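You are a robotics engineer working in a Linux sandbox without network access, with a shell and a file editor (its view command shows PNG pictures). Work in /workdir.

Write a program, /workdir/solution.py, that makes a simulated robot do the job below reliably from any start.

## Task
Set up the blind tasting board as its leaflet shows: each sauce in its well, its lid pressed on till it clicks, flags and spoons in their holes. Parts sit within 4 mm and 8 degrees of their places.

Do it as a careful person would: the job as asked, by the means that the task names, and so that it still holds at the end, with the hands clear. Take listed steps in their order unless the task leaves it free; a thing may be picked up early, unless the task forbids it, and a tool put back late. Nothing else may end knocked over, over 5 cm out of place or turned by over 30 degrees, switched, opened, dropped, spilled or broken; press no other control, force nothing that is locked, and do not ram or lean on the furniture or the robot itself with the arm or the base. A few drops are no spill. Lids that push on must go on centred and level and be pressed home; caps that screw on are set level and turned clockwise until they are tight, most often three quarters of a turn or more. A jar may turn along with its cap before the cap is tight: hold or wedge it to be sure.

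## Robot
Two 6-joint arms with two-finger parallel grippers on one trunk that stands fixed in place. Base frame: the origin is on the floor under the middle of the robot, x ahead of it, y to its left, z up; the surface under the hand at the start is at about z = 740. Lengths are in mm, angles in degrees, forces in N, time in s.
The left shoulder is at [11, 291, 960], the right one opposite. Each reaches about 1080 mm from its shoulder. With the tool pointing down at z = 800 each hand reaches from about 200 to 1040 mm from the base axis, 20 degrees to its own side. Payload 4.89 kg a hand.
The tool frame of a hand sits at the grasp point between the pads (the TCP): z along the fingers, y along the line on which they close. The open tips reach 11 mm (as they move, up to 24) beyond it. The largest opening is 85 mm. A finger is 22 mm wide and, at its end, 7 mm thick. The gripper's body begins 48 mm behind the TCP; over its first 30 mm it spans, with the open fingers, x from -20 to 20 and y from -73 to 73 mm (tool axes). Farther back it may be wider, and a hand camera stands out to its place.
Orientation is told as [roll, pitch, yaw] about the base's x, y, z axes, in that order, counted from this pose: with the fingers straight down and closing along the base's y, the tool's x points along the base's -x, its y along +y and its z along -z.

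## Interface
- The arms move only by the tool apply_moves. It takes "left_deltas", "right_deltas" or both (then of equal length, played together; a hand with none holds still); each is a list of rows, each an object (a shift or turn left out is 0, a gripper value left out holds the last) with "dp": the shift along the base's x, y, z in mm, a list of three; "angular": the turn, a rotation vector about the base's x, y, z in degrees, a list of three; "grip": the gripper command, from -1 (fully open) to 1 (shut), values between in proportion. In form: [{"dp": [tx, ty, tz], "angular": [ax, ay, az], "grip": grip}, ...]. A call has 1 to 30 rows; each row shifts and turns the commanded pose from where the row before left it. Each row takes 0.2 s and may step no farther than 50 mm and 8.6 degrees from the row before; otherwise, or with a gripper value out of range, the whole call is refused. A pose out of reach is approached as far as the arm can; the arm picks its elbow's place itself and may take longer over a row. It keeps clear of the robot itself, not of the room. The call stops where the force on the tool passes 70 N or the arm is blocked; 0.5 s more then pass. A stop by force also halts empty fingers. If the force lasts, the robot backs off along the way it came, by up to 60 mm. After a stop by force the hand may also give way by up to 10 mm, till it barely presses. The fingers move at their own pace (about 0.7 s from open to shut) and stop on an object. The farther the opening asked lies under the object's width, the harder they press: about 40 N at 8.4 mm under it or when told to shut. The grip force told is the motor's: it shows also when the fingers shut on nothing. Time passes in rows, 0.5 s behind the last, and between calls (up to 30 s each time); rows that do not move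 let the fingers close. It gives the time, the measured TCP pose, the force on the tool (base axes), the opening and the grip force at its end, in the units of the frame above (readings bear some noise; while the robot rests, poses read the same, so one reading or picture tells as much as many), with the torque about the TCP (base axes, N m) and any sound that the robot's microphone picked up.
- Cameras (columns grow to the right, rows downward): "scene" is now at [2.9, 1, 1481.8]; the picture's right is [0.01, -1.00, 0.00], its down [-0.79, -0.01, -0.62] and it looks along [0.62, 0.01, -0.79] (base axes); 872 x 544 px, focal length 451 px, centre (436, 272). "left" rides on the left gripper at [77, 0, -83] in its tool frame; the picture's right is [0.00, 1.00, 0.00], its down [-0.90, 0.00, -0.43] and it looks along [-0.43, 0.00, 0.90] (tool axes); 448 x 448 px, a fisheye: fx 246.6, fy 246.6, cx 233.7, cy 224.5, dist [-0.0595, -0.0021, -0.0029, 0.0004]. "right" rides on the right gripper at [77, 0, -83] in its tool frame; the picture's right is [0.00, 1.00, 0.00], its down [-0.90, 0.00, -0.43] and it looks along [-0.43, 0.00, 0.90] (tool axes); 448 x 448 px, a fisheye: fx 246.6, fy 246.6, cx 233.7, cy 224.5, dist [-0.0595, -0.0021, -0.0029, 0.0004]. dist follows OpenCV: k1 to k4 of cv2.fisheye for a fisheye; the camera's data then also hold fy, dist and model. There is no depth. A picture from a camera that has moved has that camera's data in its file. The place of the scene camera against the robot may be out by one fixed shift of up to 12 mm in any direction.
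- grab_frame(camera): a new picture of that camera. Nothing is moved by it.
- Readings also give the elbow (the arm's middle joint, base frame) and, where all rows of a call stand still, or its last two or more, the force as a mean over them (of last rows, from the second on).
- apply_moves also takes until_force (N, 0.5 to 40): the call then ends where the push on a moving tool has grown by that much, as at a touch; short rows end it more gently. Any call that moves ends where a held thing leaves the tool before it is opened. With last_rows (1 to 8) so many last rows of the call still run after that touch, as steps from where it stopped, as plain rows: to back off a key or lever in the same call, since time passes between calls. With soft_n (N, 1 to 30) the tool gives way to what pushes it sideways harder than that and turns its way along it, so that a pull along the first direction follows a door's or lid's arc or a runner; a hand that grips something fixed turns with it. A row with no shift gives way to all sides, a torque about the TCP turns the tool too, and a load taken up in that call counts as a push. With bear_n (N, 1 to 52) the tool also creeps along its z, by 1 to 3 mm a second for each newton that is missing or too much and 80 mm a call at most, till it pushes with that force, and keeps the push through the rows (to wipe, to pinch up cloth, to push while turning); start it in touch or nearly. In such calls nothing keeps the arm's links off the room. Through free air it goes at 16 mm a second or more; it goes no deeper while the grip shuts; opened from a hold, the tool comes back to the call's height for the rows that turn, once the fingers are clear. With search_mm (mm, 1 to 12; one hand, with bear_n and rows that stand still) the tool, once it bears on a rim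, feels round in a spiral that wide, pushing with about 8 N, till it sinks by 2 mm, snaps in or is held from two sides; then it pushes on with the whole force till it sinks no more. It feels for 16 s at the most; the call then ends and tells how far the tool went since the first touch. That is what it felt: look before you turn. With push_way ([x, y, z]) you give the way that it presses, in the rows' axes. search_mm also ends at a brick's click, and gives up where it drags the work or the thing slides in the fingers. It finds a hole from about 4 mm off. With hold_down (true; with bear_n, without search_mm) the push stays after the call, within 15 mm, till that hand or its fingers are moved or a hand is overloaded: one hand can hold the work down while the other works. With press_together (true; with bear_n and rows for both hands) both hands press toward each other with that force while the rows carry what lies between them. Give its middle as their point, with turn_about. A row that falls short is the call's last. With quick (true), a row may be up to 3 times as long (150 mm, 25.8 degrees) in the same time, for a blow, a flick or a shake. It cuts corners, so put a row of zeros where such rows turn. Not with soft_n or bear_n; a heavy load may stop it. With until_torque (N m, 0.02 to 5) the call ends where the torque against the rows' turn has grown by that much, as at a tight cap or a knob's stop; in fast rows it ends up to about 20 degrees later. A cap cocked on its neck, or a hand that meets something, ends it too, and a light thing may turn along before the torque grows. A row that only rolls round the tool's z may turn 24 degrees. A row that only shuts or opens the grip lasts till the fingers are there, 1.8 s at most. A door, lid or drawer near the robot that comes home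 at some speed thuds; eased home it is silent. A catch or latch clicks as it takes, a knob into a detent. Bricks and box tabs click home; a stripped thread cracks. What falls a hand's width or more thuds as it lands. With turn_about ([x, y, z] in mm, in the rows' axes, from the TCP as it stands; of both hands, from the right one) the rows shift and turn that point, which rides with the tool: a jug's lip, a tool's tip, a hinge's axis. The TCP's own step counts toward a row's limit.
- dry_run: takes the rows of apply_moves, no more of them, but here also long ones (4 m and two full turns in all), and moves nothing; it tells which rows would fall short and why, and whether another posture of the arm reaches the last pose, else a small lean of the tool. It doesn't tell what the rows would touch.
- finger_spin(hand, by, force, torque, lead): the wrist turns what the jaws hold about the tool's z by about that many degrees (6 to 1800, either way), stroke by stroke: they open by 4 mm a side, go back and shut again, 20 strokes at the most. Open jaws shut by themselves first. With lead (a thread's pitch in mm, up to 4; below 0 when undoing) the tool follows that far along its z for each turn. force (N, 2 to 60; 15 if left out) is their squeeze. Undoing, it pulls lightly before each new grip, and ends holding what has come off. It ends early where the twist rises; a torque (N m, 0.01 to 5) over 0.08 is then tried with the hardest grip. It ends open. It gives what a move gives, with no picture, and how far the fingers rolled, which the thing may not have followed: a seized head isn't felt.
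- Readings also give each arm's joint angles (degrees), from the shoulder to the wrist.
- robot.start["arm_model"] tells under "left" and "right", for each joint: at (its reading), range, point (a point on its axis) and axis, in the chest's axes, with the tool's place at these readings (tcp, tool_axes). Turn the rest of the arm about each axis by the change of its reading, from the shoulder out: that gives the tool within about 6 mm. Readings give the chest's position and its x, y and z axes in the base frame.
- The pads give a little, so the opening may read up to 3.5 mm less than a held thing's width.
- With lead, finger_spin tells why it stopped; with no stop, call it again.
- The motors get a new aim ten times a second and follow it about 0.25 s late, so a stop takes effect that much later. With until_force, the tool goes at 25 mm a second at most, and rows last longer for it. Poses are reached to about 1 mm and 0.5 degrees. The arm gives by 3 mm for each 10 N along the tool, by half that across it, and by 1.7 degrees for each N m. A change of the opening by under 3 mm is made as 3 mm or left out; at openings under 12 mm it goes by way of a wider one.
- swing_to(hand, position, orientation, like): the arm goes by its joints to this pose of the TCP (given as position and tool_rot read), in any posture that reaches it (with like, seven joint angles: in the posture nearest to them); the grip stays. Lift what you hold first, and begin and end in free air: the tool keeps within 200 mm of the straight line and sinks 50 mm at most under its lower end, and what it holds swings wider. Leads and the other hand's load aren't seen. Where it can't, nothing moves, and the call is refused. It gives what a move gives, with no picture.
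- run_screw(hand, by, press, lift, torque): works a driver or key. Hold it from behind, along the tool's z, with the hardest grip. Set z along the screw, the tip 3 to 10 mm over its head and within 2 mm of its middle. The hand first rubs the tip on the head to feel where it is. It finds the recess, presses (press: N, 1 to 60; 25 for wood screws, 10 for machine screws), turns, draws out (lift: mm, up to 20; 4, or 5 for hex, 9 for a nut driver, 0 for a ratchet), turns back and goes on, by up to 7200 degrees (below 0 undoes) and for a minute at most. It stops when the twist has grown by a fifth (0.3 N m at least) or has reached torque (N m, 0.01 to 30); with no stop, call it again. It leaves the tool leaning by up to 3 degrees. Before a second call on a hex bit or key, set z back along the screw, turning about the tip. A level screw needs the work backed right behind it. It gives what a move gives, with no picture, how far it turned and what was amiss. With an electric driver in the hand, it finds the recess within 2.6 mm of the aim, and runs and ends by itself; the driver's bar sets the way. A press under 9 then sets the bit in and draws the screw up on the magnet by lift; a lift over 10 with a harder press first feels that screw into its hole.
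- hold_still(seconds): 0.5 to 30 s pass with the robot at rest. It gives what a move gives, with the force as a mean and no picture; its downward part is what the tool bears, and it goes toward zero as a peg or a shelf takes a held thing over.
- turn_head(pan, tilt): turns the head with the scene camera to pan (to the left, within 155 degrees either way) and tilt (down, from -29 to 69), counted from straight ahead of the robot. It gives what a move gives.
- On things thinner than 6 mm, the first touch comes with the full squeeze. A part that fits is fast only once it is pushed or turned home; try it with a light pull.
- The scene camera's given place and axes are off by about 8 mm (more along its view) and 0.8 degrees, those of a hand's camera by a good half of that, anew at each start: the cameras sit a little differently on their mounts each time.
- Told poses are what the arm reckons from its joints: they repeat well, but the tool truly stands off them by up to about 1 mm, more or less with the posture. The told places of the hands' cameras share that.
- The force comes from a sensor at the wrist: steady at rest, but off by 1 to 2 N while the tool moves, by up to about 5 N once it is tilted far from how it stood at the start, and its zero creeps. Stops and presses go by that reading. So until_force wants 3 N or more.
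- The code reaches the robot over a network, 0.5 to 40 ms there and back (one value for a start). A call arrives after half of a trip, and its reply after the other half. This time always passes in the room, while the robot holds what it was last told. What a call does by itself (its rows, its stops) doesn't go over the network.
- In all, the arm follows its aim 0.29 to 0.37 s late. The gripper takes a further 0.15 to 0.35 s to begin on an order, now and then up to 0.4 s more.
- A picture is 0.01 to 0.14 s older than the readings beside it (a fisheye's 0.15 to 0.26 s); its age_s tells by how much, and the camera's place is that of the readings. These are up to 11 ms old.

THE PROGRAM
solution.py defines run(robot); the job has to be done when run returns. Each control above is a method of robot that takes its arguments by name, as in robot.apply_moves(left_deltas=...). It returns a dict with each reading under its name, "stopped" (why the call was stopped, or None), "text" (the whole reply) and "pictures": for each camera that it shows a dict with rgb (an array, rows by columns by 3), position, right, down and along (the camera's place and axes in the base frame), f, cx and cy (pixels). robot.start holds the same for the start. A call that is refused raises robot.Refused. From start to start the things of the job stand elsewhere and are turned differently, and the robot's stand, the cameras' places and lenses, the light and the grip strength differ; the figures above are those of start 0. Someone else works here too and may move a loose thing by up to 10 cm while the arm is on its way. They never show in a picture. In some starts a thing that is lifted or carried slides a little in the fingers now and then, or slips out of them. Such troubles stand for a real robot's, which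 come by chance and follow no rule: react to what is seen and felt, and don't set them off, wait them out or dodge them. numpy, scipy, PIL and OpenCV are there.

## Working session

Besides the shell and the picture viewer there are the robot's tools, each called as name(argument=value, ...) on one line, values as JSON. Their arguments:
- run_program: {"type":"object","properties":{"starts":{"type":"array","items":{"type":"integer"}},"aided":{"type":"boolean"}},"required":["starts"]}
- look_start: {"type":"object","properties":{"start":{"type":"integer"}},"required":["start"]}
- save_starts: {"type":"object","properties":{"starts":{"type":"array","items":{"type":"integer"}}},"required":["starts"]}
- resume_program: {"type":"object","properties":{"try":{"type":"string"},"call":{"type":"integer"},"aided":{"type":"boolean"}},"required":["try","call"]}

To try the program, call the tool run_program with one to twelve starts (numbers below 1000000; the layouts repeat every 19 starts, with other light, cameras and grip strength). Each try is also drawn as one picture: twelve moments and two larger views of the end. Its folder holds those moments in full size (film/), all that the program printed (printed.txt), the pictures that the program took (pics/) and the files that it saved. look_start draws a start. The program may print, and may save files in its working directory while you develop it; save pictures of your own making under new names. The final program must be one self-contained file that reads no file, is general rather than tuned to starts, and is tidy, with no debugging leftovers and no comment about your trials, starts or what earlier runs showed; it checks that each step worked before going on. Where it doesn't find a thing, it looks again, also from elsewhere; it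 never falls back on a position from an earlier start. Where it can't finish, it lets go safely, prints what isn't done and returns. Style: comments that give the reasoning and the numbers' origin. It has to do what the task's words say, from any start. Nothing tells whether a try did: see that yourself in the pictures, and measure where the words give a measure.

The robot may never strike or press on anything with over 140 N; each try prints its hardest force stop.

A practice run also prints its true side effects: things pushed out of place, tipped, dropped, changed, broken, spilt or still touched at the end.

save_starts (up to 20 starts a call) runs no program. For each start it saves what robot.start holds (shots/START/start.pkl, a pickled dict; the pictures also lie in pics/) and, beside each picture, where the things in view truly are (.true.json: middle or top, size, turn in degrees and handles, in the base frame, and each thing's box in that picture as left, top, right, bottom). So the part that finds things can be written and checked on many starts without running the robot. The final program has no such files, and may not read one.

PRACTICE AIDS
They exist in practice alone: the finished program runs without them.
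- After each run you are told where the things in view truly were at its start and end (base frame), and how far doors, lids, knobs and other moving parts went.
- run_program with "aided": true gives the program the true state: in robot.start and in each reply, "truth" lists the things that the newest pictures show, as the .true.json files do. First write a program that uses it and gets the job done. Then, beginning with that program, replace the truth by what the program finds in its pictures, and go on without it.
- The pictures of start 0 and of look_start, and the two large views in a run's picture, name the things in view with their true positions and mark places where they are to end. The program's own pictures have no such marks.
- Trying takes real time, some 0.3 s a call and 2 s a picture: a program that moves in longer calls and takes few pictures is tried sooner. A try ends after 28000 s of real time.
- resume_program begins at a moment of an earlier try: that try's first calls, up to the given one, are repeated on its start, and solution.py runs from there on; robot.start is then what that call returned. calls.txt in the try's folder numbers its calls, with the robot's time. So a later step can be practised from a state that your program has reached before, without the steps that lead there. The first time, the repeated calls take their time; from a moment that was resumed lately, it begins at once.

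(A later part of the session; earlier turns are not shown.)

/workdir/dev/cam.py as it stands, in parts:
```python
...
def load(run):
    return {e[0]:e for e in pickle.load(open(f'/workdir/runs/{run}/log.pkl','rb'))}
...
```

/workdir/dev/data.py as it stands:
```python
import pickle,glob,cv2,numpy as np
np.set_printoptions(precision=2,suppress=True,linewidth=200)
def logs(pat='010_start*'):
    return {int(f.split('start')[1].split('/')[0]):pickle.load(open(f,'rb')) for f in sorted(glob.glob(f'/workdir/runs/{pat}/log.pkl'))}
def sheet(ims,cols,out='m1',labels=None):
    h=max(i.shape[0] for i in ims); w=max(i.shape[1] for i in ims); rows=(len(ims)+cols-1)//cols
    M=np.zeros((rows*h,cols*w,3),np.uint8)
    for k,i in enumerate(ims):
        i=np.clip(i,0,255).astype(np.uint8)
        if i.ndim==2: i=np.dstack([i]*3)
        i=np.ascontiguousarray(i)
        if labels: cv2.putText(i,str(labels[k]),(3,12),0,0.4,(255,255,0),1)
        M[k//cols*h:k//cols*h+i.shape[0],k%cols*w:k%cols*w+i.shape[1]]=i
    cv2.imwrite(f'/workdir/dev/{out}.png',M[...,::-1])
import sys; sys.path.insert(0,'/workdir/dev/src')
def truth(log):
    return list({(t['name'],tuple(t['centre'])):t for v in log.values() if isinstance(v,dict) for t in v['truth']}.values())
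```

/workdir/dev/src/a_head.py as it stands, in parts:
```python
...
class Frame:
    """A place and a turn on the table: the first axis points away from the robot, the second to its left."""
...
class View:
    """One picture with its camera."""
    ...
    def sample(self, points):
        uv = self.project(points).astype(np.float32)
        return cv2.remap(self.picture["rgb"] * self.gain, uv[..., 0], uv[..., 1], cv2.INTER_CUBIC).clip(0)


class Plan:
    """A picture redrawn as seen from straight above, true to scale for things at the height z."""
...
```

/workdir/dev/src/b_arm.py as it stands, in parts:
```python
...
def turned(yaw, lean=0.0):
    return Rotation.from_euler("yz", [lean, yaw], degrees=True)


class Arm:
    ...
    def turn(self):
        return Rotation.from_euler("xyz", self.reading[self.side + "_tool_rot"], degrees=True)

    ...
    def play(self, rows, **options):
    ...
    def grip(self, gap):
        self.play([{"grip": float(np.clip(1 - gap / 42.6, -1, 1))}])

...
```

```bash
cd /workdir; python - <<'E'
import re,glob,numpy as np
for d in sorted(glob.glob('runs/012_start*'))+['runs/011_start0']:
    L=open(d+'/notes.txt').read().split('\n'); print('==',d)
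    for i,l in enumerate(L):
        m=re.search(r'over the (well|jar) slide \[(.*?)\] (\S+) (\S+)',l)
        if m:
            v=np.array(m[2].split(),float); lo=L[i+1]; z=float(lo.split()[2]) if 'lowered' in lo else 99
            pk=L[i-1]; r0=float(re.search(r'held \[.*?\] (\S+)',pk)[1])
            if np.linalg.norm(v)>1.3 or abs(z-(0.2 if m[1]=='well' else 1))>1.2 : print('  ',l[:70],'r0',r0,'|',lo[:40])
        m=re.search(r'inserted (\S+) in tool axes \[(.*?)\]',l)
        if m:
            v=np.array(m[2].split(),float)
            if np.linalg.norm(v)>1.5: print('  ',l)
E
```

```text
== runs/012_start1
   [216] over the well slide [-0.36 -0.04  0.  ] 17.11 0.92 board [451.24 r0 16.97 | [223] lowered 10.4 aim [-0.2   0.44]
   [357] over the jar slide [0.07 0.41 0.  ] 22.81 0.94 board [451.2  88. r0 22.79 | [359] lowered 5.4 aim [ 0.58 -0.06] Fals
   [393] over the jar slide [0.05 0.04 0.  ] 22.69 0.6 board [451.19  88. r0 22.75 | [400] lowered 5.2 aim [-0.04 -0.31] Fals
   [564] inserted -1.1 in tool axes [-2.1  -0.35  1.04]
== runs/012_start10
   [128] over the well slide [0.4  0.36 0.  ] 17.1 1.0 board [652.96  37. r0 16.91 | [135] lowered 8.9 aim [ 0.54 -0.13]
   [161] over the well slide [-0.12  0.27  0.  ] 16.33 0.94 board [653.13 r0 15.94 | [168] lowered 10.3 aim [-0.27  0.85]
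   [542] inserted -0.9 in tool axes [-2.62 -0.18  0.9 ]
   [683] inserted -1.79 in tool axes [-5.09  0.2   1.78]
== runs/012_start11
   [61] over the well slide [-3.58 -0.38  0.  ] 16.19 0.9 board [401.76   r0 16.93 | [64] lowered 4.6 aim [ 0.35 -0.23]
   [170] over the well slide [ 0.68 -0.17  0.  ] 16.78 0.94 board [402.01 r0 16.73 | [177] lowered 9.7 aim [-0.12 -0.33]
   [373] over the jar slide [-0.24 -0.78  0.  ] 22.55 1.0 board [402.01   r0 22.64 | [375] lowered 5.69 aim [ 0.13 -0.06] Fal
   [615] inserted -0.3 in tool axes [-2.96  1.87  0.18]
   [655] inserted -1.11 in tool axes [-0.61  1.45  1.07]
== runs/012_start12
   [155] over the well slide [-0.04  0.41  0.  ] 16.32 0.94 board [452.54 r0 16.21 | [157] lowered 9.8 aim [0.07 0.7 ]
   [446] over the jar slide [0.15 0.19 0.  ] 22.61 0.81 board [452.21 137 r0 22.69 | [453] lowered 5.0 aim [ 0.82 -0.22] Fals
   [652] inserted -0.7 in tool axes [3.46 0.04 0.64]
== runs/012_start2
   [75] over the well slide [-0.95 -0.01  0.  ] 16.69 0.98 board [501.92  r0 17.09 | [78] lowered 9.3 aim [0.06 0.12]
   [165] over the well slide [ 0.38 -0.1   0.  ] 16.27 0.9 board [501.9   r0 16.05 | [168] lowered 10.31 aim [-0.16 -0.07]
   [316] over the jar slide [0.08 0.3  0.  ] 22.77 0.96 board [502.03 -13 r0 22.61 | [323] lowered 5.0 aim [0.49 0.11] False
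   [588] inserted 2.2 in tool axes [-0.1   0.28 -2.2 ]
== runs/012_start3
   [142] over the well slide [-0.36 -0.41  0.  ] 16.25 0.81 board [401.98 r0 16.64 | [144] lowered 10.0 aim [ 0.24 -0.09]
   [617] inserted -0.41 in tool axes [2.63 0.09 0.3 ]
== runs/012_start4
   [94] over the well slide [-0.1   0.36  0.  ] 17.21 0.98 board [501.73  r0 17.08 | [101] lowered 8.9 aim [0.06 0.55]
   [156] over the well slide [0.57 0.53 0.  ] 16.69 0.9 board [502.02  88 r0 15.96 | [163] lowered 10.1 aim [-0.58  0.03]
   [482] inserted -0.6 in tool axes [ 3.65 -1.51  0.65]
== runs/012_start5
   [551] inserted 5.0 in tool axes [ 1.16 -0.37 -5.  ]
   [582] inserted 3.6 in tool axes [ 0.36  0.05 -3.6 ]
   [611] inserted 3.0 in tool axes [ 0.3   0.22 -3.05]
== runs/012_start6
   [155] over the well slide [1.47 0.1  0.  ] 16.64 0.96 board [451.81 18 r0 15.67 | [162] lowered 10.49 aim [-0.81  0.84]
   [352] over the jar slide [-0.25 -0.63  0.  ] 22.25 0.81 board [452.44  r0 22.71 | [354] lowered 5.5 aim [ 0.52 -0.23] Fals
== runs/012_start7
   [117] over the well slide [-0.45  0.3   0.  ] 16.95 0.98 board [451.56 r0 17.1 | [124] lowered 9.9 aim [0.32 0.64]
   [150] over the well slide [-0.75  0.13  0.  ] 16.17 0.73 board [451.89 r0 16.75 | [157] lowered 9.9 aim [0.08 0.62]
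   [211] over the well slide [0.11 0.44 0.  ] 17.25 0.94 board [451.68 13 r0 17.13 | [218] lowered 10.1 aim [0.2  0.84]
   [286] over the jar slide [ 0.39 -0.62  0.  ] 22.78 0.88 board [451.52  r0 22.68 | [294] lowered 5.39 aim [ 0.35 -0.22] Fal
   [432] over the jar slide [-0.36 -0.39  0.  ] 22.44 0.77 board [451.16  r0 22.7 | [439] lowered 5.0 aim [ 1.07 -0.46] Fals
   [571] inserted 0.21 in tool axes [ 1.47  1.03 -0.2 ]
   [620] inserted -1.8 in tool axes [1.11 2.36 1.71]
== runs/012_start8
   [44] over the well slide [-0.72  0.41  0.  ] 16.86 0.96 board [451.26  r0 17.11 | [52] lowered 9.4 aim [ 0.01 -0.18]
   [132] over the well slide [0.77 0.08 0.  ] 16.17 0.81 board [451.51  8 r0 15.72 | [135] lowered 10.01 aim [-0.51  0.1 ]
   [636] inserted -1.1 in tool axes [0.12 2.31 1.03]
== runs/012_start9
   [75] over the well slide [-3.14  0.06  0.  ] 16.26 0.92 board [451.88  r0 17.01 | [77] lowered 4.0 aim [ 0.03 -0.09]
   [145] over the well slide [1.01 0.03 0.  ] 16.66 0.85 board [452.3  18 r0 15.9 | [152] lowered 10.3 aim [-0.24  0.75]
   [416] over the jar slide [-0.65  0.23  0.  ] 22.73 0.69 board [451.7   r0 22.76 | [423] lowered 5.3 aim [ 0.06 -0.47] Fals
   [511] inserted -0.7 in tool axes [-2.54 -1.    0.45]
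== runs/011_start0
   [469] over the jar slide [0.39 0.45 0.  ] 22.74 0.98 board [552.09  38 r0 22.7 | [472] lowered 5.0 aim [-0.11 -0.65] Fals
   [594] over the jar slide [3.65 0.17 0.  ] 23.66 0.69 board [552.26  38 r0 22.86 | [602] lowered -3.2 aim [-0.39 -0.03] Fal
   [777] inserted -0.4 in tool axes [ 2.96 -0.28  0.4 ]
```

```bash
cd /workdir/dev; python - <<'E'
from data import *
ims=[];lab=[]
for s,n in ((5,514),(9,271),(11,230)):
    L=pickle.load(open(f'/workdir/runs/012_start{s}/log.pkl','rb'))
    E=[e for e in L if e['n']>n][:4]
    ims+=[e['pic']['rgb'] for e in E]; lab+=[f"{s} {e['n']}" for e in E]
    print(s,[(t['name'],t['centre'],t.get('size'),t.get('yaw')) for t in E[1]['truth'] if ('blue' in t['name'] and s==5) or ('lid' in t['name'] and s==9) or ('relish' in t['name'] and s==11)])
print(E[1]['truth'][0])
sheet(ims,4,labels=lab)
E
```

```text
5 [('blue flag', [516.0, 202.0, 797.0], [28.0, 5.0, 84.0], -91.0)]
9 [('sample lid', [484.0, 95.0, 793.0], [46.0, 46.0, 12.0], 80.0), ('sample lid', [352.0, 379.0, 746.0], [46.0, 46.0, 12.0], 148.0)]
11 [('relish sample', [369.0, 181.0, 774.0], [42.0, 42.0, 41.0], 11.0)]
{'name': 'barbecue sauce sample', 'centre': [434.0, 180.0, 774.0], 'size': [42.0, 42.0, 41.0], 'yaw': 83.0, 'tilt': 0, 'foot_top_z': [754.0, 795.0]}
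```

View /workdir/dev/m1.png

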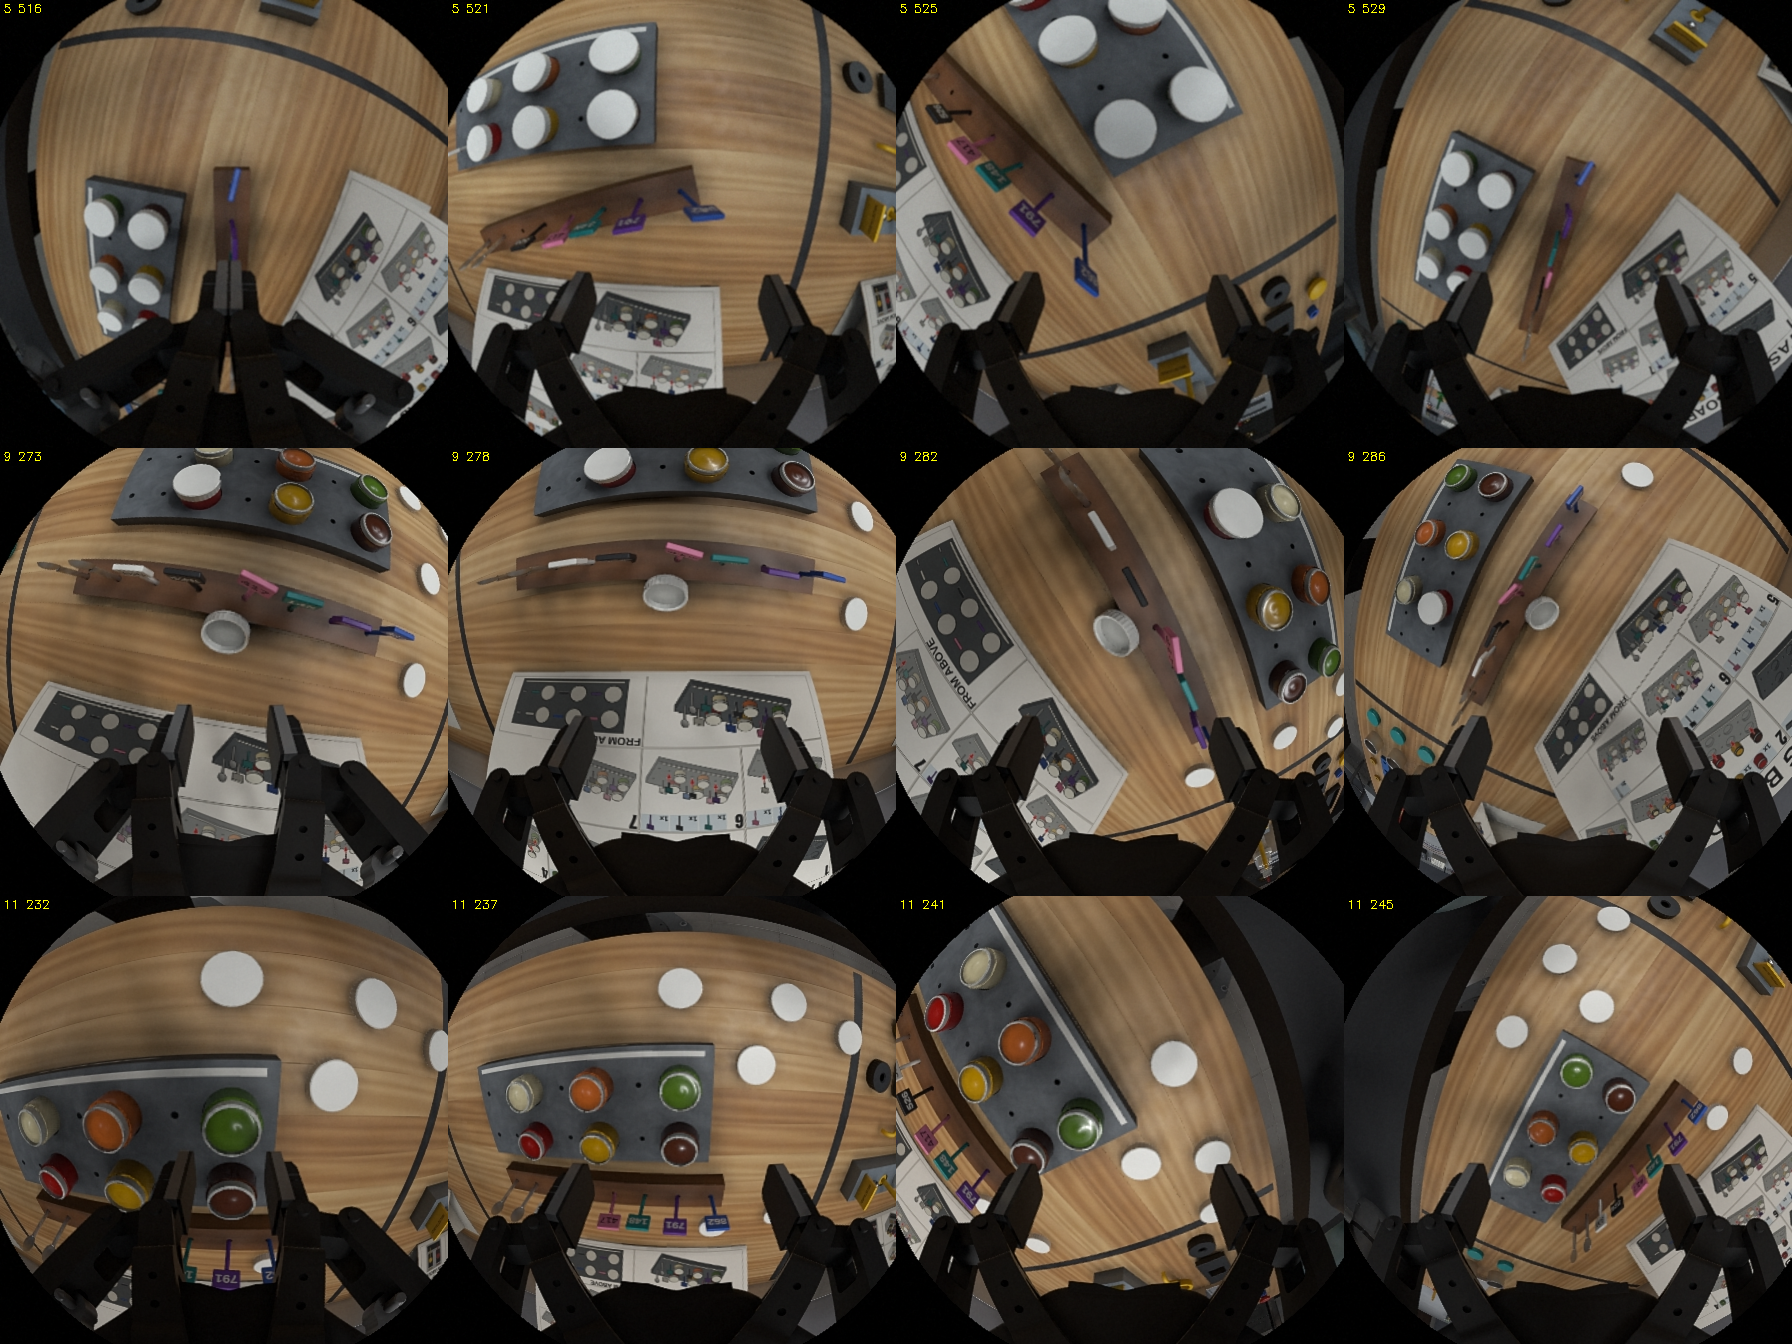

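```bash
cd /workdir/dev; cat > exp_hand.py <<'E'

def split(turn):
    x, y, z, w = turn.as_quat()
    yaw = (np.degrees(2 * np.arctan2(z, w)) + 180) % 360 - 180
    return np.array([*(turn * turned(-yaw)).as_rotvec(degrees=True)[:2], yaw])
def go(arm, position, turn, step=35):
    a, b = split(arm.turn), split(turn)
    n = int(max(np.linalg.norm(position - arm.position) / step, np.linalg.norm(b - a) / 7.5)) + 1
    P = np.linspace(arm.position, position, n + 1); S = np.linspace(a, b, n + 1)
    T = Rotation.from_rotvec(S * [1, 1, 0], degrees=True) * Rotation.from_rotvec(S * [0, 0, 1], degrees=True)
    rows = [{"dp": d.tolist(), "angular": s.tolist()} for d, s in zip(np.diff(P, axis=0), (T[1:] * T[:-1].inv()).as_rotvec(degrees=True))]
    t0 = arm.reading['clock']
    ok = all(arm.play(rows[k:k + 30]) for k in range(0, n, 30))
    print('  ', arm.side, 'err', round(np.linalg.norm(arm.position - position), 1), round(np.degrees((arm.turn * turn.inv()).magnitude()), 1), 'J', arm.reading[arm.side + '_joint angles'], 'F', arm.reading[arm.side + '_force'], arm.reading['stopped'])
def run(robot):
    R, L = Arm(robot, 'right'), Arm(robot, 'left')
    print(robot.start['arm_model']['left'])
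    for A, B in ((R, L), (L, R)):
      for X in (450,):
        for lam, cam in ((90, 1), (90, -1), (135, 1), (180, 1), (180, -1)):
            print(A.side, X, lam, cam)
            s = np.sign(A.pivot[1]); c = np.array([X, 0, 1000.])
            ta = Rotation.from_euler('x', -s * lam / 2, degrees=True) * turned(90 * cam * s)
            tb = Rotation.from_euler('x', s * lam / 2, degrees=True)
            A.grip(44); B.grip(62)
            go(A, c + [0, s * 150, 30], turned(90 * cam * s)); go(B, c + [0, -s * 150, 30], turned(0))
            go(A, c + ta.apply([0, 0, 15]), ta)
            go(B, c + tb.apply([0, 0, 90]), tb)
            go(B, c + tb.apply([0, 0, 15]), tb, 10)
            if lam != 135 and A is R: robot.grab_frame(camera='scene')
            go(B, c + tb.apply([0, 0, 90]), tb)
            go(B, c + [0, -s * 150, 30], turned(0)); go(A, c + [0, s * 150, 30], turned(90 * cam * s))
E
cat src/a_head.py src/b_arm.py exp_hand.py > ../solution.py
```

```text
(no output)
```

run_program(starts=[0])

```text
start 0: the program ran to its end; ended at 203 s after 104 calls; force stops 0; side effects: none; picture: runs/013_start0/film.png
truly, at the start (base frame, mm): barbecue sauce sample middle [428.0, -156.0, 760.0], turned -122.0 degrees; pink flag middle [696.0, 5.0, 786.0], turned -94.0 degrees; mustard sample middle [775.0, -54.0, 760.0], turned -137.0 degrees; blue flag middle [703.0, 136.0, 786.0], turned -94.0 degrees; ketchup sample middle [423.0, -246.0, 760.0], turned -168.0 degrees; white flag middle [688.0, -87.0, 786.0], turned -94.0 degrees; relish sample middle [764.0, -266.0, 760.0], turned 95.0 degrees; purple flag middle [704.0, 89.0, 786.0], turned -94.0 degrees; burger sauce sample middle [493.0, -257.0, 760.0], turned 111.0 degrees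; black flag middle [691.0, -43.0, 786.0], turned -94.0 degrees; mayonnaise sample middle [616.0, -267.0, 760.0], turned 169.0 degrees; teal flag middle [697.0, 45.0, 786.0], turned -94.0 degrees; tasting spoon middle [685.0, -129.0, 798.0], turned -94.0 degrees; tasting spoon middle [682.0, -173.0, 798.0], turned -94.0 degrees; sample lid middle [715.0, 254.0, 746.0], turned -80.0 degrees; sample lid middle [409.0, -65.0, 746.0], turned -96.0 degrees
truly, at the end (base frame, mm): barbecue sauce sample middle [428.0, -156.0, 760.0], turned -122.0 degrees; pink flag middle [696.0, 5.0, 786.0], turned -94.0 degrees; mustard sample middle [775.0, -54.0, 760.0], turned -137.0 degrees; blue flag middle [703.0, 136.0, 786.0], turned -94.0 degrees; ketchup sample middle [423.0, -246.0, 760.0], turned -168.0 degrees; white flag middle [688.0, -87.0, 786.0], turned -94.0 degrees; relish sample middle [764.0, -266.0, 760.0], turned 95.0 degrees; purple flag middle [704.0, 89.0, 786.0], turned -94.0 degrees; burger sauce sample middle [493.0, -257.0, 760.0], turned 111.0 degrees; black flag middle [691.0, -43.0, 786.0], turned -94.0 degrees; mayonnaise sample middle [616.0, -267.0, 760.0], turned 169.0 degrees; teal flag middle [697.0, 45.0, 786.0], turned -94.0 degrees; tasting spoon middle [685.0, -129.0, 798.0], turned -94.0 degrees; tasting spoon middle [682.0, -173.0, 798.0], turned -94.0 degrees; sample lid middle [715.0, 254.0, 746.0], turned -80.0 degrees; sample lid middle [409.0, -65.0, 746.0], turned -96.0 degrees
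e
   right err 0.6 0.4 J [7.1, -6.2, 0.0, 120.4, 121.2, 45.2, 9.7] F [-1.8, 0.6, -1.5] None
   right err 0.9 0.2 J [18.3, -2.9, 0.0, 109.7, 107.0, 90.1, 18.3] F [0.2, 0.2, 0.1] None
   left err 0.8 0.5 J [18.1, -2.8, 0.0, 109.6, 106.7, 89.7, -71.5] F [0.5, -0.2, -0.1] None
left 450 135 1
   left err 0.7 0.2 J [18.3, -2.7, 0.0, 109.4, 106.6, 90.2, 108.2] F [0.2, 0.2, 0.0] None
   right err 0.6 0.3 J [18.2, -2.7, 0.0, 109.2, 106.2, 89.9, 18.2] F [0.2, 0.4, -0.1] None
   left err 0.9 0.3 J [6.8, 9.5, 0.0, 132.3, 157.6, 23.5, 107.0] F [0.0, -2.7, 1.3] None
   right err 0.5 0.3 J [-3.0, -2.9, 0.0, 131.3, 121.0, 22.9, -7.8] F [-2.2, 0.6, -2.2] None
   right err 0.5 0.4 J [7.0, 9.5, 0.0, 132.1, 157.6, 23.8, 17.5] F [-2.0, 0.6, -1.7] None
   right err 0.8 0.7 J [-3.2, -3.1, 0.0, 132.1, 122.6, 22.3, -7.1] F [-1.9, 1.0, -1.9] None
   right err 0.6 0.4 J [18.3, -2.7, 0.0, 109.3, 106.4, 90.1, 18.0] F [0.0, 0.5, 0.0] None
   left err 0.3 0.4 J [18.2, -2.8, 0.0, 109.6, 106.8, 89.7, 107.9] F [0.0, -0.5, 0.1] None
left 450 180 1
   left err 0.6 0.4 J [18.3, -2.7, 0.0, 109.4, 106.7, 90.2, 108.6] F [0.3, -0.4, 0.2] None
   right err 0.4 0.3 J [18.3, -2.6, 0.0, 109.2, 106.4, 90.1, 18.5] F [0.0, 1.0, -0.1] None
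   left err 3.4 2.3 J [3.8, 36.3, 0.0, 129.3, 226.9, 4.7, 151.1] F [-0.3, -3.8, 1.6] None
   right err 0.5 0.5 J [-6.9, 13.0, 0.0, 121.3, 43.8, 6.4, -90.5] F [-3.6, 0.1, -2.2] None
   right err 0.8 0.5 J [4.2, 16.1, 0.0, 117.3, 43.5, -3.8, -89.7] F [-2.4, 0.6, -2.6] None
   right err 0.7 0.1 J [-6.8, 13.1, 0.0, 121.3, 44.5, 6.7, -89.8] F [-2.7, 0.9, -2.0] None
   right err 0.4 0.5 J [18.4, -2.9, 0.0, 109.7, 107.2, 90.3, 18.4] F [0.5, 0.6, -0.3] None
   left err 132.6 86.8 J [3.5, 32.6, 0.0, 132.2, 213.3, 4.8, 138.5] F [0.0, -4.5, 1.0] None
left 450 180 -1
   left err 1.3 0.2 J [18.3, -2.9, 0.0, 109.4, 106.6, 89.9, -71.7] F [0.4, 0.2, -0.2] None
   right err 0.6 0.2 J [18.3, -2.6, 0.0, 109.3, 106.5, 90.1, 18.2] F [0.1, 0.4, 0.0] None
   left err 3.5 2.5 J [3.8, 35.7, 0.0, 129.9, 224.4, 4.9, -30.9] F [-0.5, -3.9, 1.8] None
   right err 1.4 0.3 J [-6.8, 13.5, 0.0, 120.8, 42.6, 6.6, -91.4] F [-3.0, 0.7, -2.1] None
   right err 1.1 0.4 J [4.2, 16.0, 0.0, 117.4, 43.1, -3.8, -90.4] F [-2.5, 0.1, -1.6] None
   right err 0.3 0.3 J [-6.9, 13.1, 0.0, 121.3, 44.5, 7.0, -89.6] F [-3.1, 1.4, -2.1] None
   right err 0.8 0.5 J [18.3, -2.9, 0.0, 109.6, 107.1, 90.2, 18.1] F [0.2, 0.7, -0.6] None
   left err 132.0 86.3 J [3.4, 30.2, 0.0, 133.5, 205.1, 5.0, -48.3] F [0.4, -3.9, 1.3] None
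```

```bash
cd /workdir; head -c 5200 runs/013_start0/printed.txt | cut -c1-900; ls runs/013_start0/pics | head -30; cd dev; python - <<'E'
from data import *
fs=sorted(glob.glob('/workdir/runs/013_start0/pics/*scene*.png'))[-4:]
sheet([cv2.imread(f)[...,::-1] for f in fs],2)
E
```

```text
{'at': [21.01, 12.42, 0.0, 84.78, 97.2, 89.99, 21.0], 'range': [[-170.0, 170.0], [-95.0, 112.0], [0.0, 0.0], [2.0, 164.0], [-66.0, 273.0], [-170.0, 170.0], [-175.0, 175.0]], 'point': [[60.0, 420.0, 0.0], [10.5, 291.2, 0.0], [10.5, 291.2, 0.0], [142.8, 380.7, 415.1], [505.9, 241.2, 365.9], [460.3, 122.7, 365.9], [553.7, 86.8, 265.9]], 'axis': [[0.0, 0.0, -1.0], [0.3586, 0.9335, 0.0], [0.0, 0.0, 0.0], [0.3586, 0.9335, 0.0], [-0.3586, -0.9335, 0.0], [0.9335, -0.3586, 0.0001], [0.0, 0.0002, 1.0]], 'slides': [False, False, False, False, False, False, False], 'tcp': [553.7, 86.8, 123.9], 'tool_axes': [[-1.0, 0.0002, 0.0], [0.0002, 1.0, -0.0002], [0.0, -0.0002, -1.0]]}
right 450 90 1
   right err 0.7 0.1 J [18.4, -2.8, 0.0, 109.4, 106.6, 90.1, 108.3] F [0.5, 0.2, -0.3] None
   left err 0.4 0.1 J [18.2, -2.9, 0.0, 109.6, 106.9, 89.9, 18.2] F [0.6, -0.4, -0.1] None
   right err 0.4 0.3 J [14.3, 2.8, 0.0, 122.5, 138.8, 46.6, 109.6] F [-1.0, 0.4, -1.3] None
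   left err 0.8 0.4 J [7.5, -6.3, 0.0, 120.2, 121.2, 45.9, 10.4] F [0.2, -1.2, 1.4] None
   left err 0.2 0.3 J [14.2, 2.7, 0.0, 122.7, 139.3, 46.5, 19.7] F [0.4, -1.3, 0.9] None
   left err 0.9 0.3 J [7.2, -6.3, 0.0, 120.5, 121.2, 45.3, 10.3] F [-0.4, -2.0, 0.5] None
   left err 1.3 0.2 J [18.4, -2.7, 0.0, 109.4, 106.9, 90.2, 18.5] F [-0.2, -0.3, -0.2] None
   right err 0.7 0.5 J [18.3, -3.1, 0.0, 109.8, 107.2, 90.0, 108.2] F [0.4, 0.3, -0.5] None
right 450 90 -1
   right err 0.6 0.5 J [18.2, -2.9, 0.0, 109.7, 107.2, 89.9, -71.9] F [-0.3, 1.2, -0.8] None
   left err 0.6 0.3 J [18.3, -2.7, 0.0, 109.2, 106.3, 90.0, 18.3] F [-0.1, -0.3, -0.2] None
   right err 1.0 0.3 J [14.4, 2.6, 0.0, 122.4, 138.7, 47.1, -70.3] F [-1.5, 0.4, -0.9] None
   left err 1.4 0.4 J [7.3, -6.4, 0.0, 120.5, 121.7, 45.7, 10.2] F [0.1, -1.3, 0.6] None
   left err 1.3 0.4 J [14.4, 2.9, 0.0, 122.5, 139.1, 46.5, 20.0] F [-0.1, -1.4, 0.7] None
   left err 0.8 0.3 J [7.3, -6.4, 0.0, 120.7, 121.9, 45.6, 10.4] F [0.3, -1.7, 0.2] None
   left err 1.0 0.5 J [18.1, -2.9, 0.0, 109.4, 106.4, 89.6, 18.2] F [0.1, -0.5, -0.6] None
   right err 0.8 0.4 J [18.2, -2.8, 0.0, 109.6, 106.8, 89.7, -71.5] F [0.3, -0.1, -0.3] None
right 450 135 1
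   right err 0.4 0.2 J [18.2, -2.9, 0.0, 109.7, 107.0, 89.9, 108.1] F [-0.6, 0.2, -0.3] None
   left err 0.7 0.3 J [18.4, -2.7, 0.0, 109.5, 107.0, 90.2, 18.5] F [0.1, -0.5, -0.3] None
   right err 0.9 0.3 J [6.9, 9.4, 0.0, 132.2, 157.2, 23.6, 107.1] F [-2.5, 0.5, -1.7] None
   left err 0.9 0.3 J [-3.1, -3.1, 0.0, 131.6, 120.9, 22.7, -8.5] F [-0.1, -2.9, 0.5] None
   left err 1.4 0.3 J [7.1, 9.8, 0.0, 132.1, 158.3, 23.5, 17.6] F [-0.1, -2.8, 1.0] None
   left err 1.0 0.5 J [-3.2, -3.2, 0.0, 131.9, 121.5, 22.5, -7.5] F [-0.3, -2.8, 0.8] None
   left err 0.2 0.2 J [18.3, -2.7, 0.0, 109.4, 106.7, 90.0, 18.5] F [-0.2, -0.1, -0.3] None
   right err 0.6 0.3 J [18.4, -2.9, 0.0, 109.6, 107.1, 90.0, 108.2] F [0.1, 0.7, 0.0] None
right 450 180 1
   right err 0.5 0.3 J [18.2, -2.7, 0.0, 109.3, 106.3, 89.8, 108.1] F [0.0, 0.3, -0.3] None
   left err 0.6 0.3 J [18.4, -2.7, 0.0, 109.4, 106.6, 90.1, 18.0] F [0.0, -0.2, -0.6] None
   right err 4.2 2.5 J [3.6, 35.1, 0.0, 130.3, 221.5, 4.5, 146.4] F [-2.6, 0.6, -2.2] None
   left err 1.4 0.2 J [-6.9, 13.4, 0.0, 121.1, 43.6, 7.1, -91.0] F [0.0, -4.1, 1.0] None
   left err 0.7 0.2 J [4.2, 15.8, 0.0, 117.5, 43.2, -4.4, -90.2] F [0.1, -4.1, 0.6] None
   left err 0.3 0.0 J [-6.8, 13.1, 0.0, 121.3, 44.4, 6.9, -90.0] F [0.4, -4.3, 0.9] None
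   left err 0.5 0.4 J [18.2, -2.8, 0.0, 109.4, 106.5, 89.9, 18.6] F [-0.2, -0.3, -0.4] None
   right err 131.8 86.1 J [3.4, 30.0, 0.0, 133.6, 205.0, 5.2, 131.8] F [-2.4, 0.6, -1.9] None
right 450 180 -1
   right err 1.5 0.4 J [18.3, -2.7, 0.0, 109.1, 106.1, 90.3, -71.8] F [0.2, 0.5, -0.5] None
   left err 0.4 0.3 J [18.2, -2.8, 0.0, 109.4, 106.6, 89.8, 18.0] F [-0.3, 0.1, -0.5] None
   right err 2.0 2.0 J [3.9, 37.0, 0.0, 128.5, 228.5, 4.5, -26.6] F [-2.8, 0.7, -2.2] None
   left err 0.6 0.4 J [-6.8, 12.3, 0.0, 122.1, 47.3, 6.6, -87.0] F [-0.4, -4.0, 0.8] None
   left err 0.5 0.2 J [4.2, 16.3, 0.0, 116.7, 39.9, -4.2, -93.0] F [-0.2, -4.1, 0.8] None
   left err 0.6 0.2 J [-6.9, 13.2, 0.0, 121.0, 43.9, 7.2, -90.4] F [-0.3, -4.2, 1.0] None
   left err 0.7 0.3 J [18.2, -2.9, 0.0, 109.5, 106.8, 89.8, 18.4] F [-0.3, -0.3, 0.0] None
   right err 133.5 86.7 J [3.6, 32.6, 0.0, 132.1, 213.6, 5.0, -40.8] F [-2.6, 0.4, -1.8] None
left 450 90 1
   left err 0.2 0.2 J [18.2, -2.8, 0.0, 109.6, 106.9, 89.8, 108.2] F [0.1, -0.1, 0.3] None
   right err 0.9 0.3 J [18.4, -3.0, 0.0, 109.6, 107.0, 90.2, 18.3] F [-0.4, 0.7, -0.3] None
   left err 0.8 0.3 J [14.4, 2.6, 0.0, 122.5, 139.0, 47.0, 109.7] F [-0.2, -1.1, 0.5] None
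   right err 0.6 0.2 J [7.3, -6.2, 0.0, 120.3, 121.2, 45.5, 10.1] F [-1.3, -0.1, -1.6] None
   right err 0.6 0.2 J [14.4, 2.8, 0.0, 122.5, 139.0, 46.8, 19.7] F [-1.3, 0.3, -0.9] None
   right err 0.5 0.5 J [7.1, -6.4, 0.0, 120.8, 121.7, 45.1, 10.2] F [-1.3, 0.9, -0.9] None
   right err 0.7 0.2 J [18.2, -2.7, 0.0, 109.2, 106.4, 90.0, 18.3] F [-0.4, 0.8, -0.6] None
   left err 0.9 0.4 J [18.1, -2.8, 0.0, 109.5, 106.6, 89.7, 108.3] F [0.4, -0.4, -0.3] None
left 450 90 -1
   left err 0.5 0.5 J [18.4, -2.6, 0.0, 109.2, 
000_left.json
000_left.png
000_right.json
000_right.png
000_scene.json
000_scene.png
010_scene.json
010_scene.png
024_scene.json
024_scene.png
051_scene.json
051_scene.png
065_scene.json
065_scene.png
```

View /workdir/dev/m1.png

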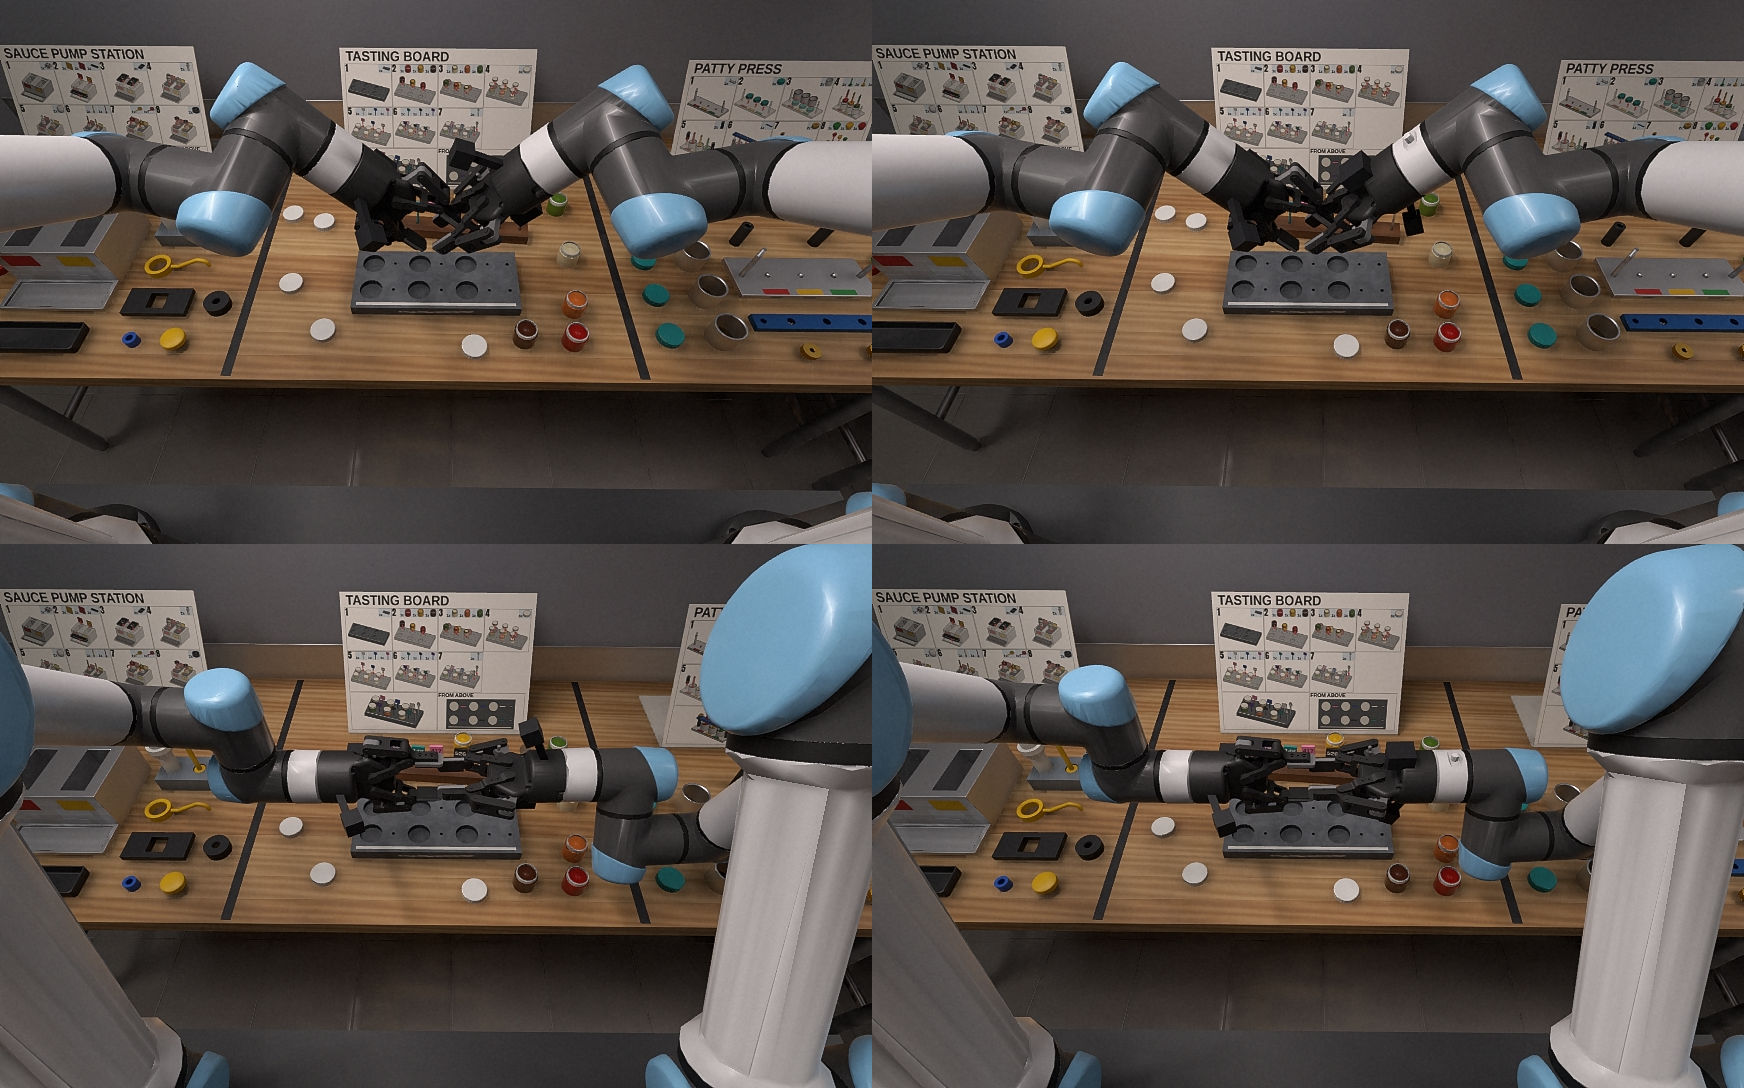

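```bash
cd /workdir/dev; python - <<'E'
from data import *
exec(''.join(open('/workdir/dev/src/'+f).read() for f in ('a_head.py','b_arm.py','c_round.py','d_rack.py')))
L=pickle.load(open('/workdir/runs/012_start2/log.pkl','rb'))
e=[e for e in L if 'read_rack' in e['tag']][-1]
print([t for t in e['truth'] if 'spoon' in t['name'] or 'teal' in t['name']])
v=View(e['pic'],e['mount'],e['white']); ims=[]
for y in (-161,-205):
    Y,Z=np.meshgrid(np.arange(y-25,y+25,0.2),np.arange(860,755,-0.2)); im=v.sample(np.stack([0*Y+639,Y,Z],-1))*1.4
    im[::50,:8]=255; ims.append(im)
e=[e for e in L if 'read_rack' in e['tag']][0]; v=View(e['pic'],e['mount'],e['white'])
for x,y in ((639,13),(640,-27)):
    Y,Z=np.meshgrid(np.arange(y-25,y+25,0.2),np.arange(860,755,-0.2)); im=v.sample(np.stack([0*Y+x,Y,Z],-1))*1.4
    im[::50,:8]=255; ims.append(im)
L=pickle.load(open('/workdir/runs/011_start0/log.pkl','rb')); D={e['n']:e for e in L}
def diff(a,b):
    A,B=[Plan(View(D[n]['pic'],D[n]['mount'],D[n]['white']),Frame(600,-30,0),(260,300),766,1.0).rgb for n in (a,b)]
    A,B=[np.log(cv2.GaussianBlur(x,(0,0),0.8)+20) for x in (A,B)]
    print(np.median(A-B,(0,1)),np.percentile(abs(A-B).max(-1),[50,90,99,99.9]))
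    return np.exp(A)-20,abs(A-B)*600
ims+=[*diff(159,234)]
sheet([np.hstack(ims[:4]),np.hstack(ims[4:])],1)
E
grep -h snap /workdir/runs/012*/notes.txt | awk '{print $4}' | sort -n | tr '\n' ' '; echo; grep -h "press from" /workdir/runs/012*/notes.txt | awk '{print $4}' | sort -n | tr '\n' ' '; echo;  grep -h "capped" /workdir/runs/012*/notes.txt | grep -v True; grep -h "^.*grip " /workdir/runs/012*/notes.txt | awk '$4!=0 || $6>12'
```

```text
[{'name': 'teal flag', 'centre': [470.0, -149.0, 788.0], 'size': [28.0, 5.0, 84.0], 'yaw': -90.0, 'tilt': 4, 'foot_top_z': [745.0, 831.0]}, {'name': 'tasting spoon', 'centre': [639.0, -161.0, 798.0], 'size': [22.0, 6.0, 108.0], 'yaw': -90.0, 'tilt': 0, 'foot_top_z': [744.0, 852.0]}, {'name': 'tasting spoon', 'centre': [639.0, -205.0, 798.0], 'size': [22.0, 6.0, 108.0], 'yaw': -90.0, 'tilt': 0, 'foot_top_z': [744.0, 852.0]}]
[-0.07 -0.07 -0.07] [0.08 0.18 0.44 0.66]
12.9 13.6 13.7 13.9 14.6 14.8 14.8 14.9 15.0 15.0 15.1 15.1 15.2 15.2 15.3 15.4 15.4 16.0 16.2 16.2 16.2 16.5 16.5 16.5 17.0 17.2 17.4 17.5 17.5 17.7 18.0 18.6 20.1 20.4 20.5 20.7 21.0 21.1 21.1 21.1 21.5 21.8 21.9 22.0 22.1 22.9 23.1 23.7 23.7 23.8 24.2 24.7 25.0 25.3 25.8 25.9 26.0 26.0 26.7 26.8 27.0 27.0 27.6 27.8 28.2 28.8 29.4 30.3 31.5 38.2 
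0.3 0.3 0.4 0.4 0.4 0.5 0.5 0.6 0.6 0.6 0.6 0.6 0.7 0.8 0.8 0.8 0.9 0.9 0.9 0.9 0.9 0.9 0.9 1.0 1.0 1.0 1.0 1.0 1.0 1.1 1.1 1.1 1.1 1.1 1.2 1.2 1.2 1.2 1.2 1.2 1.2 1.2 1.2 1.2 1.2 1.2 1.2 1.3 1.3 1.3 1.3 1.3 1.3 1.4 1.4 1.4 1.4 1.4 1.4 1.4 1.4 1.5 1.5 1.5 1.5 1.6 1.6 1.6 1.7 1.7 
[293] grip 40 15 cost 40.46
[360] grip -20 15 cost 31.36
[395] grip 10 15 cost 33.13
[241] grip -20 15 cost 42.88
[155] grip -30 15 cost 32.65
[216] grip 40 15 cost 38.36
[430] grip 10 15 cost 32.03
[271] grip 40 15 cost 33.87
[405] grip 10 15 cost 32.47
[347] grip -70 15 cost 37.59
[261] grip 10 15 cost 46.55
```

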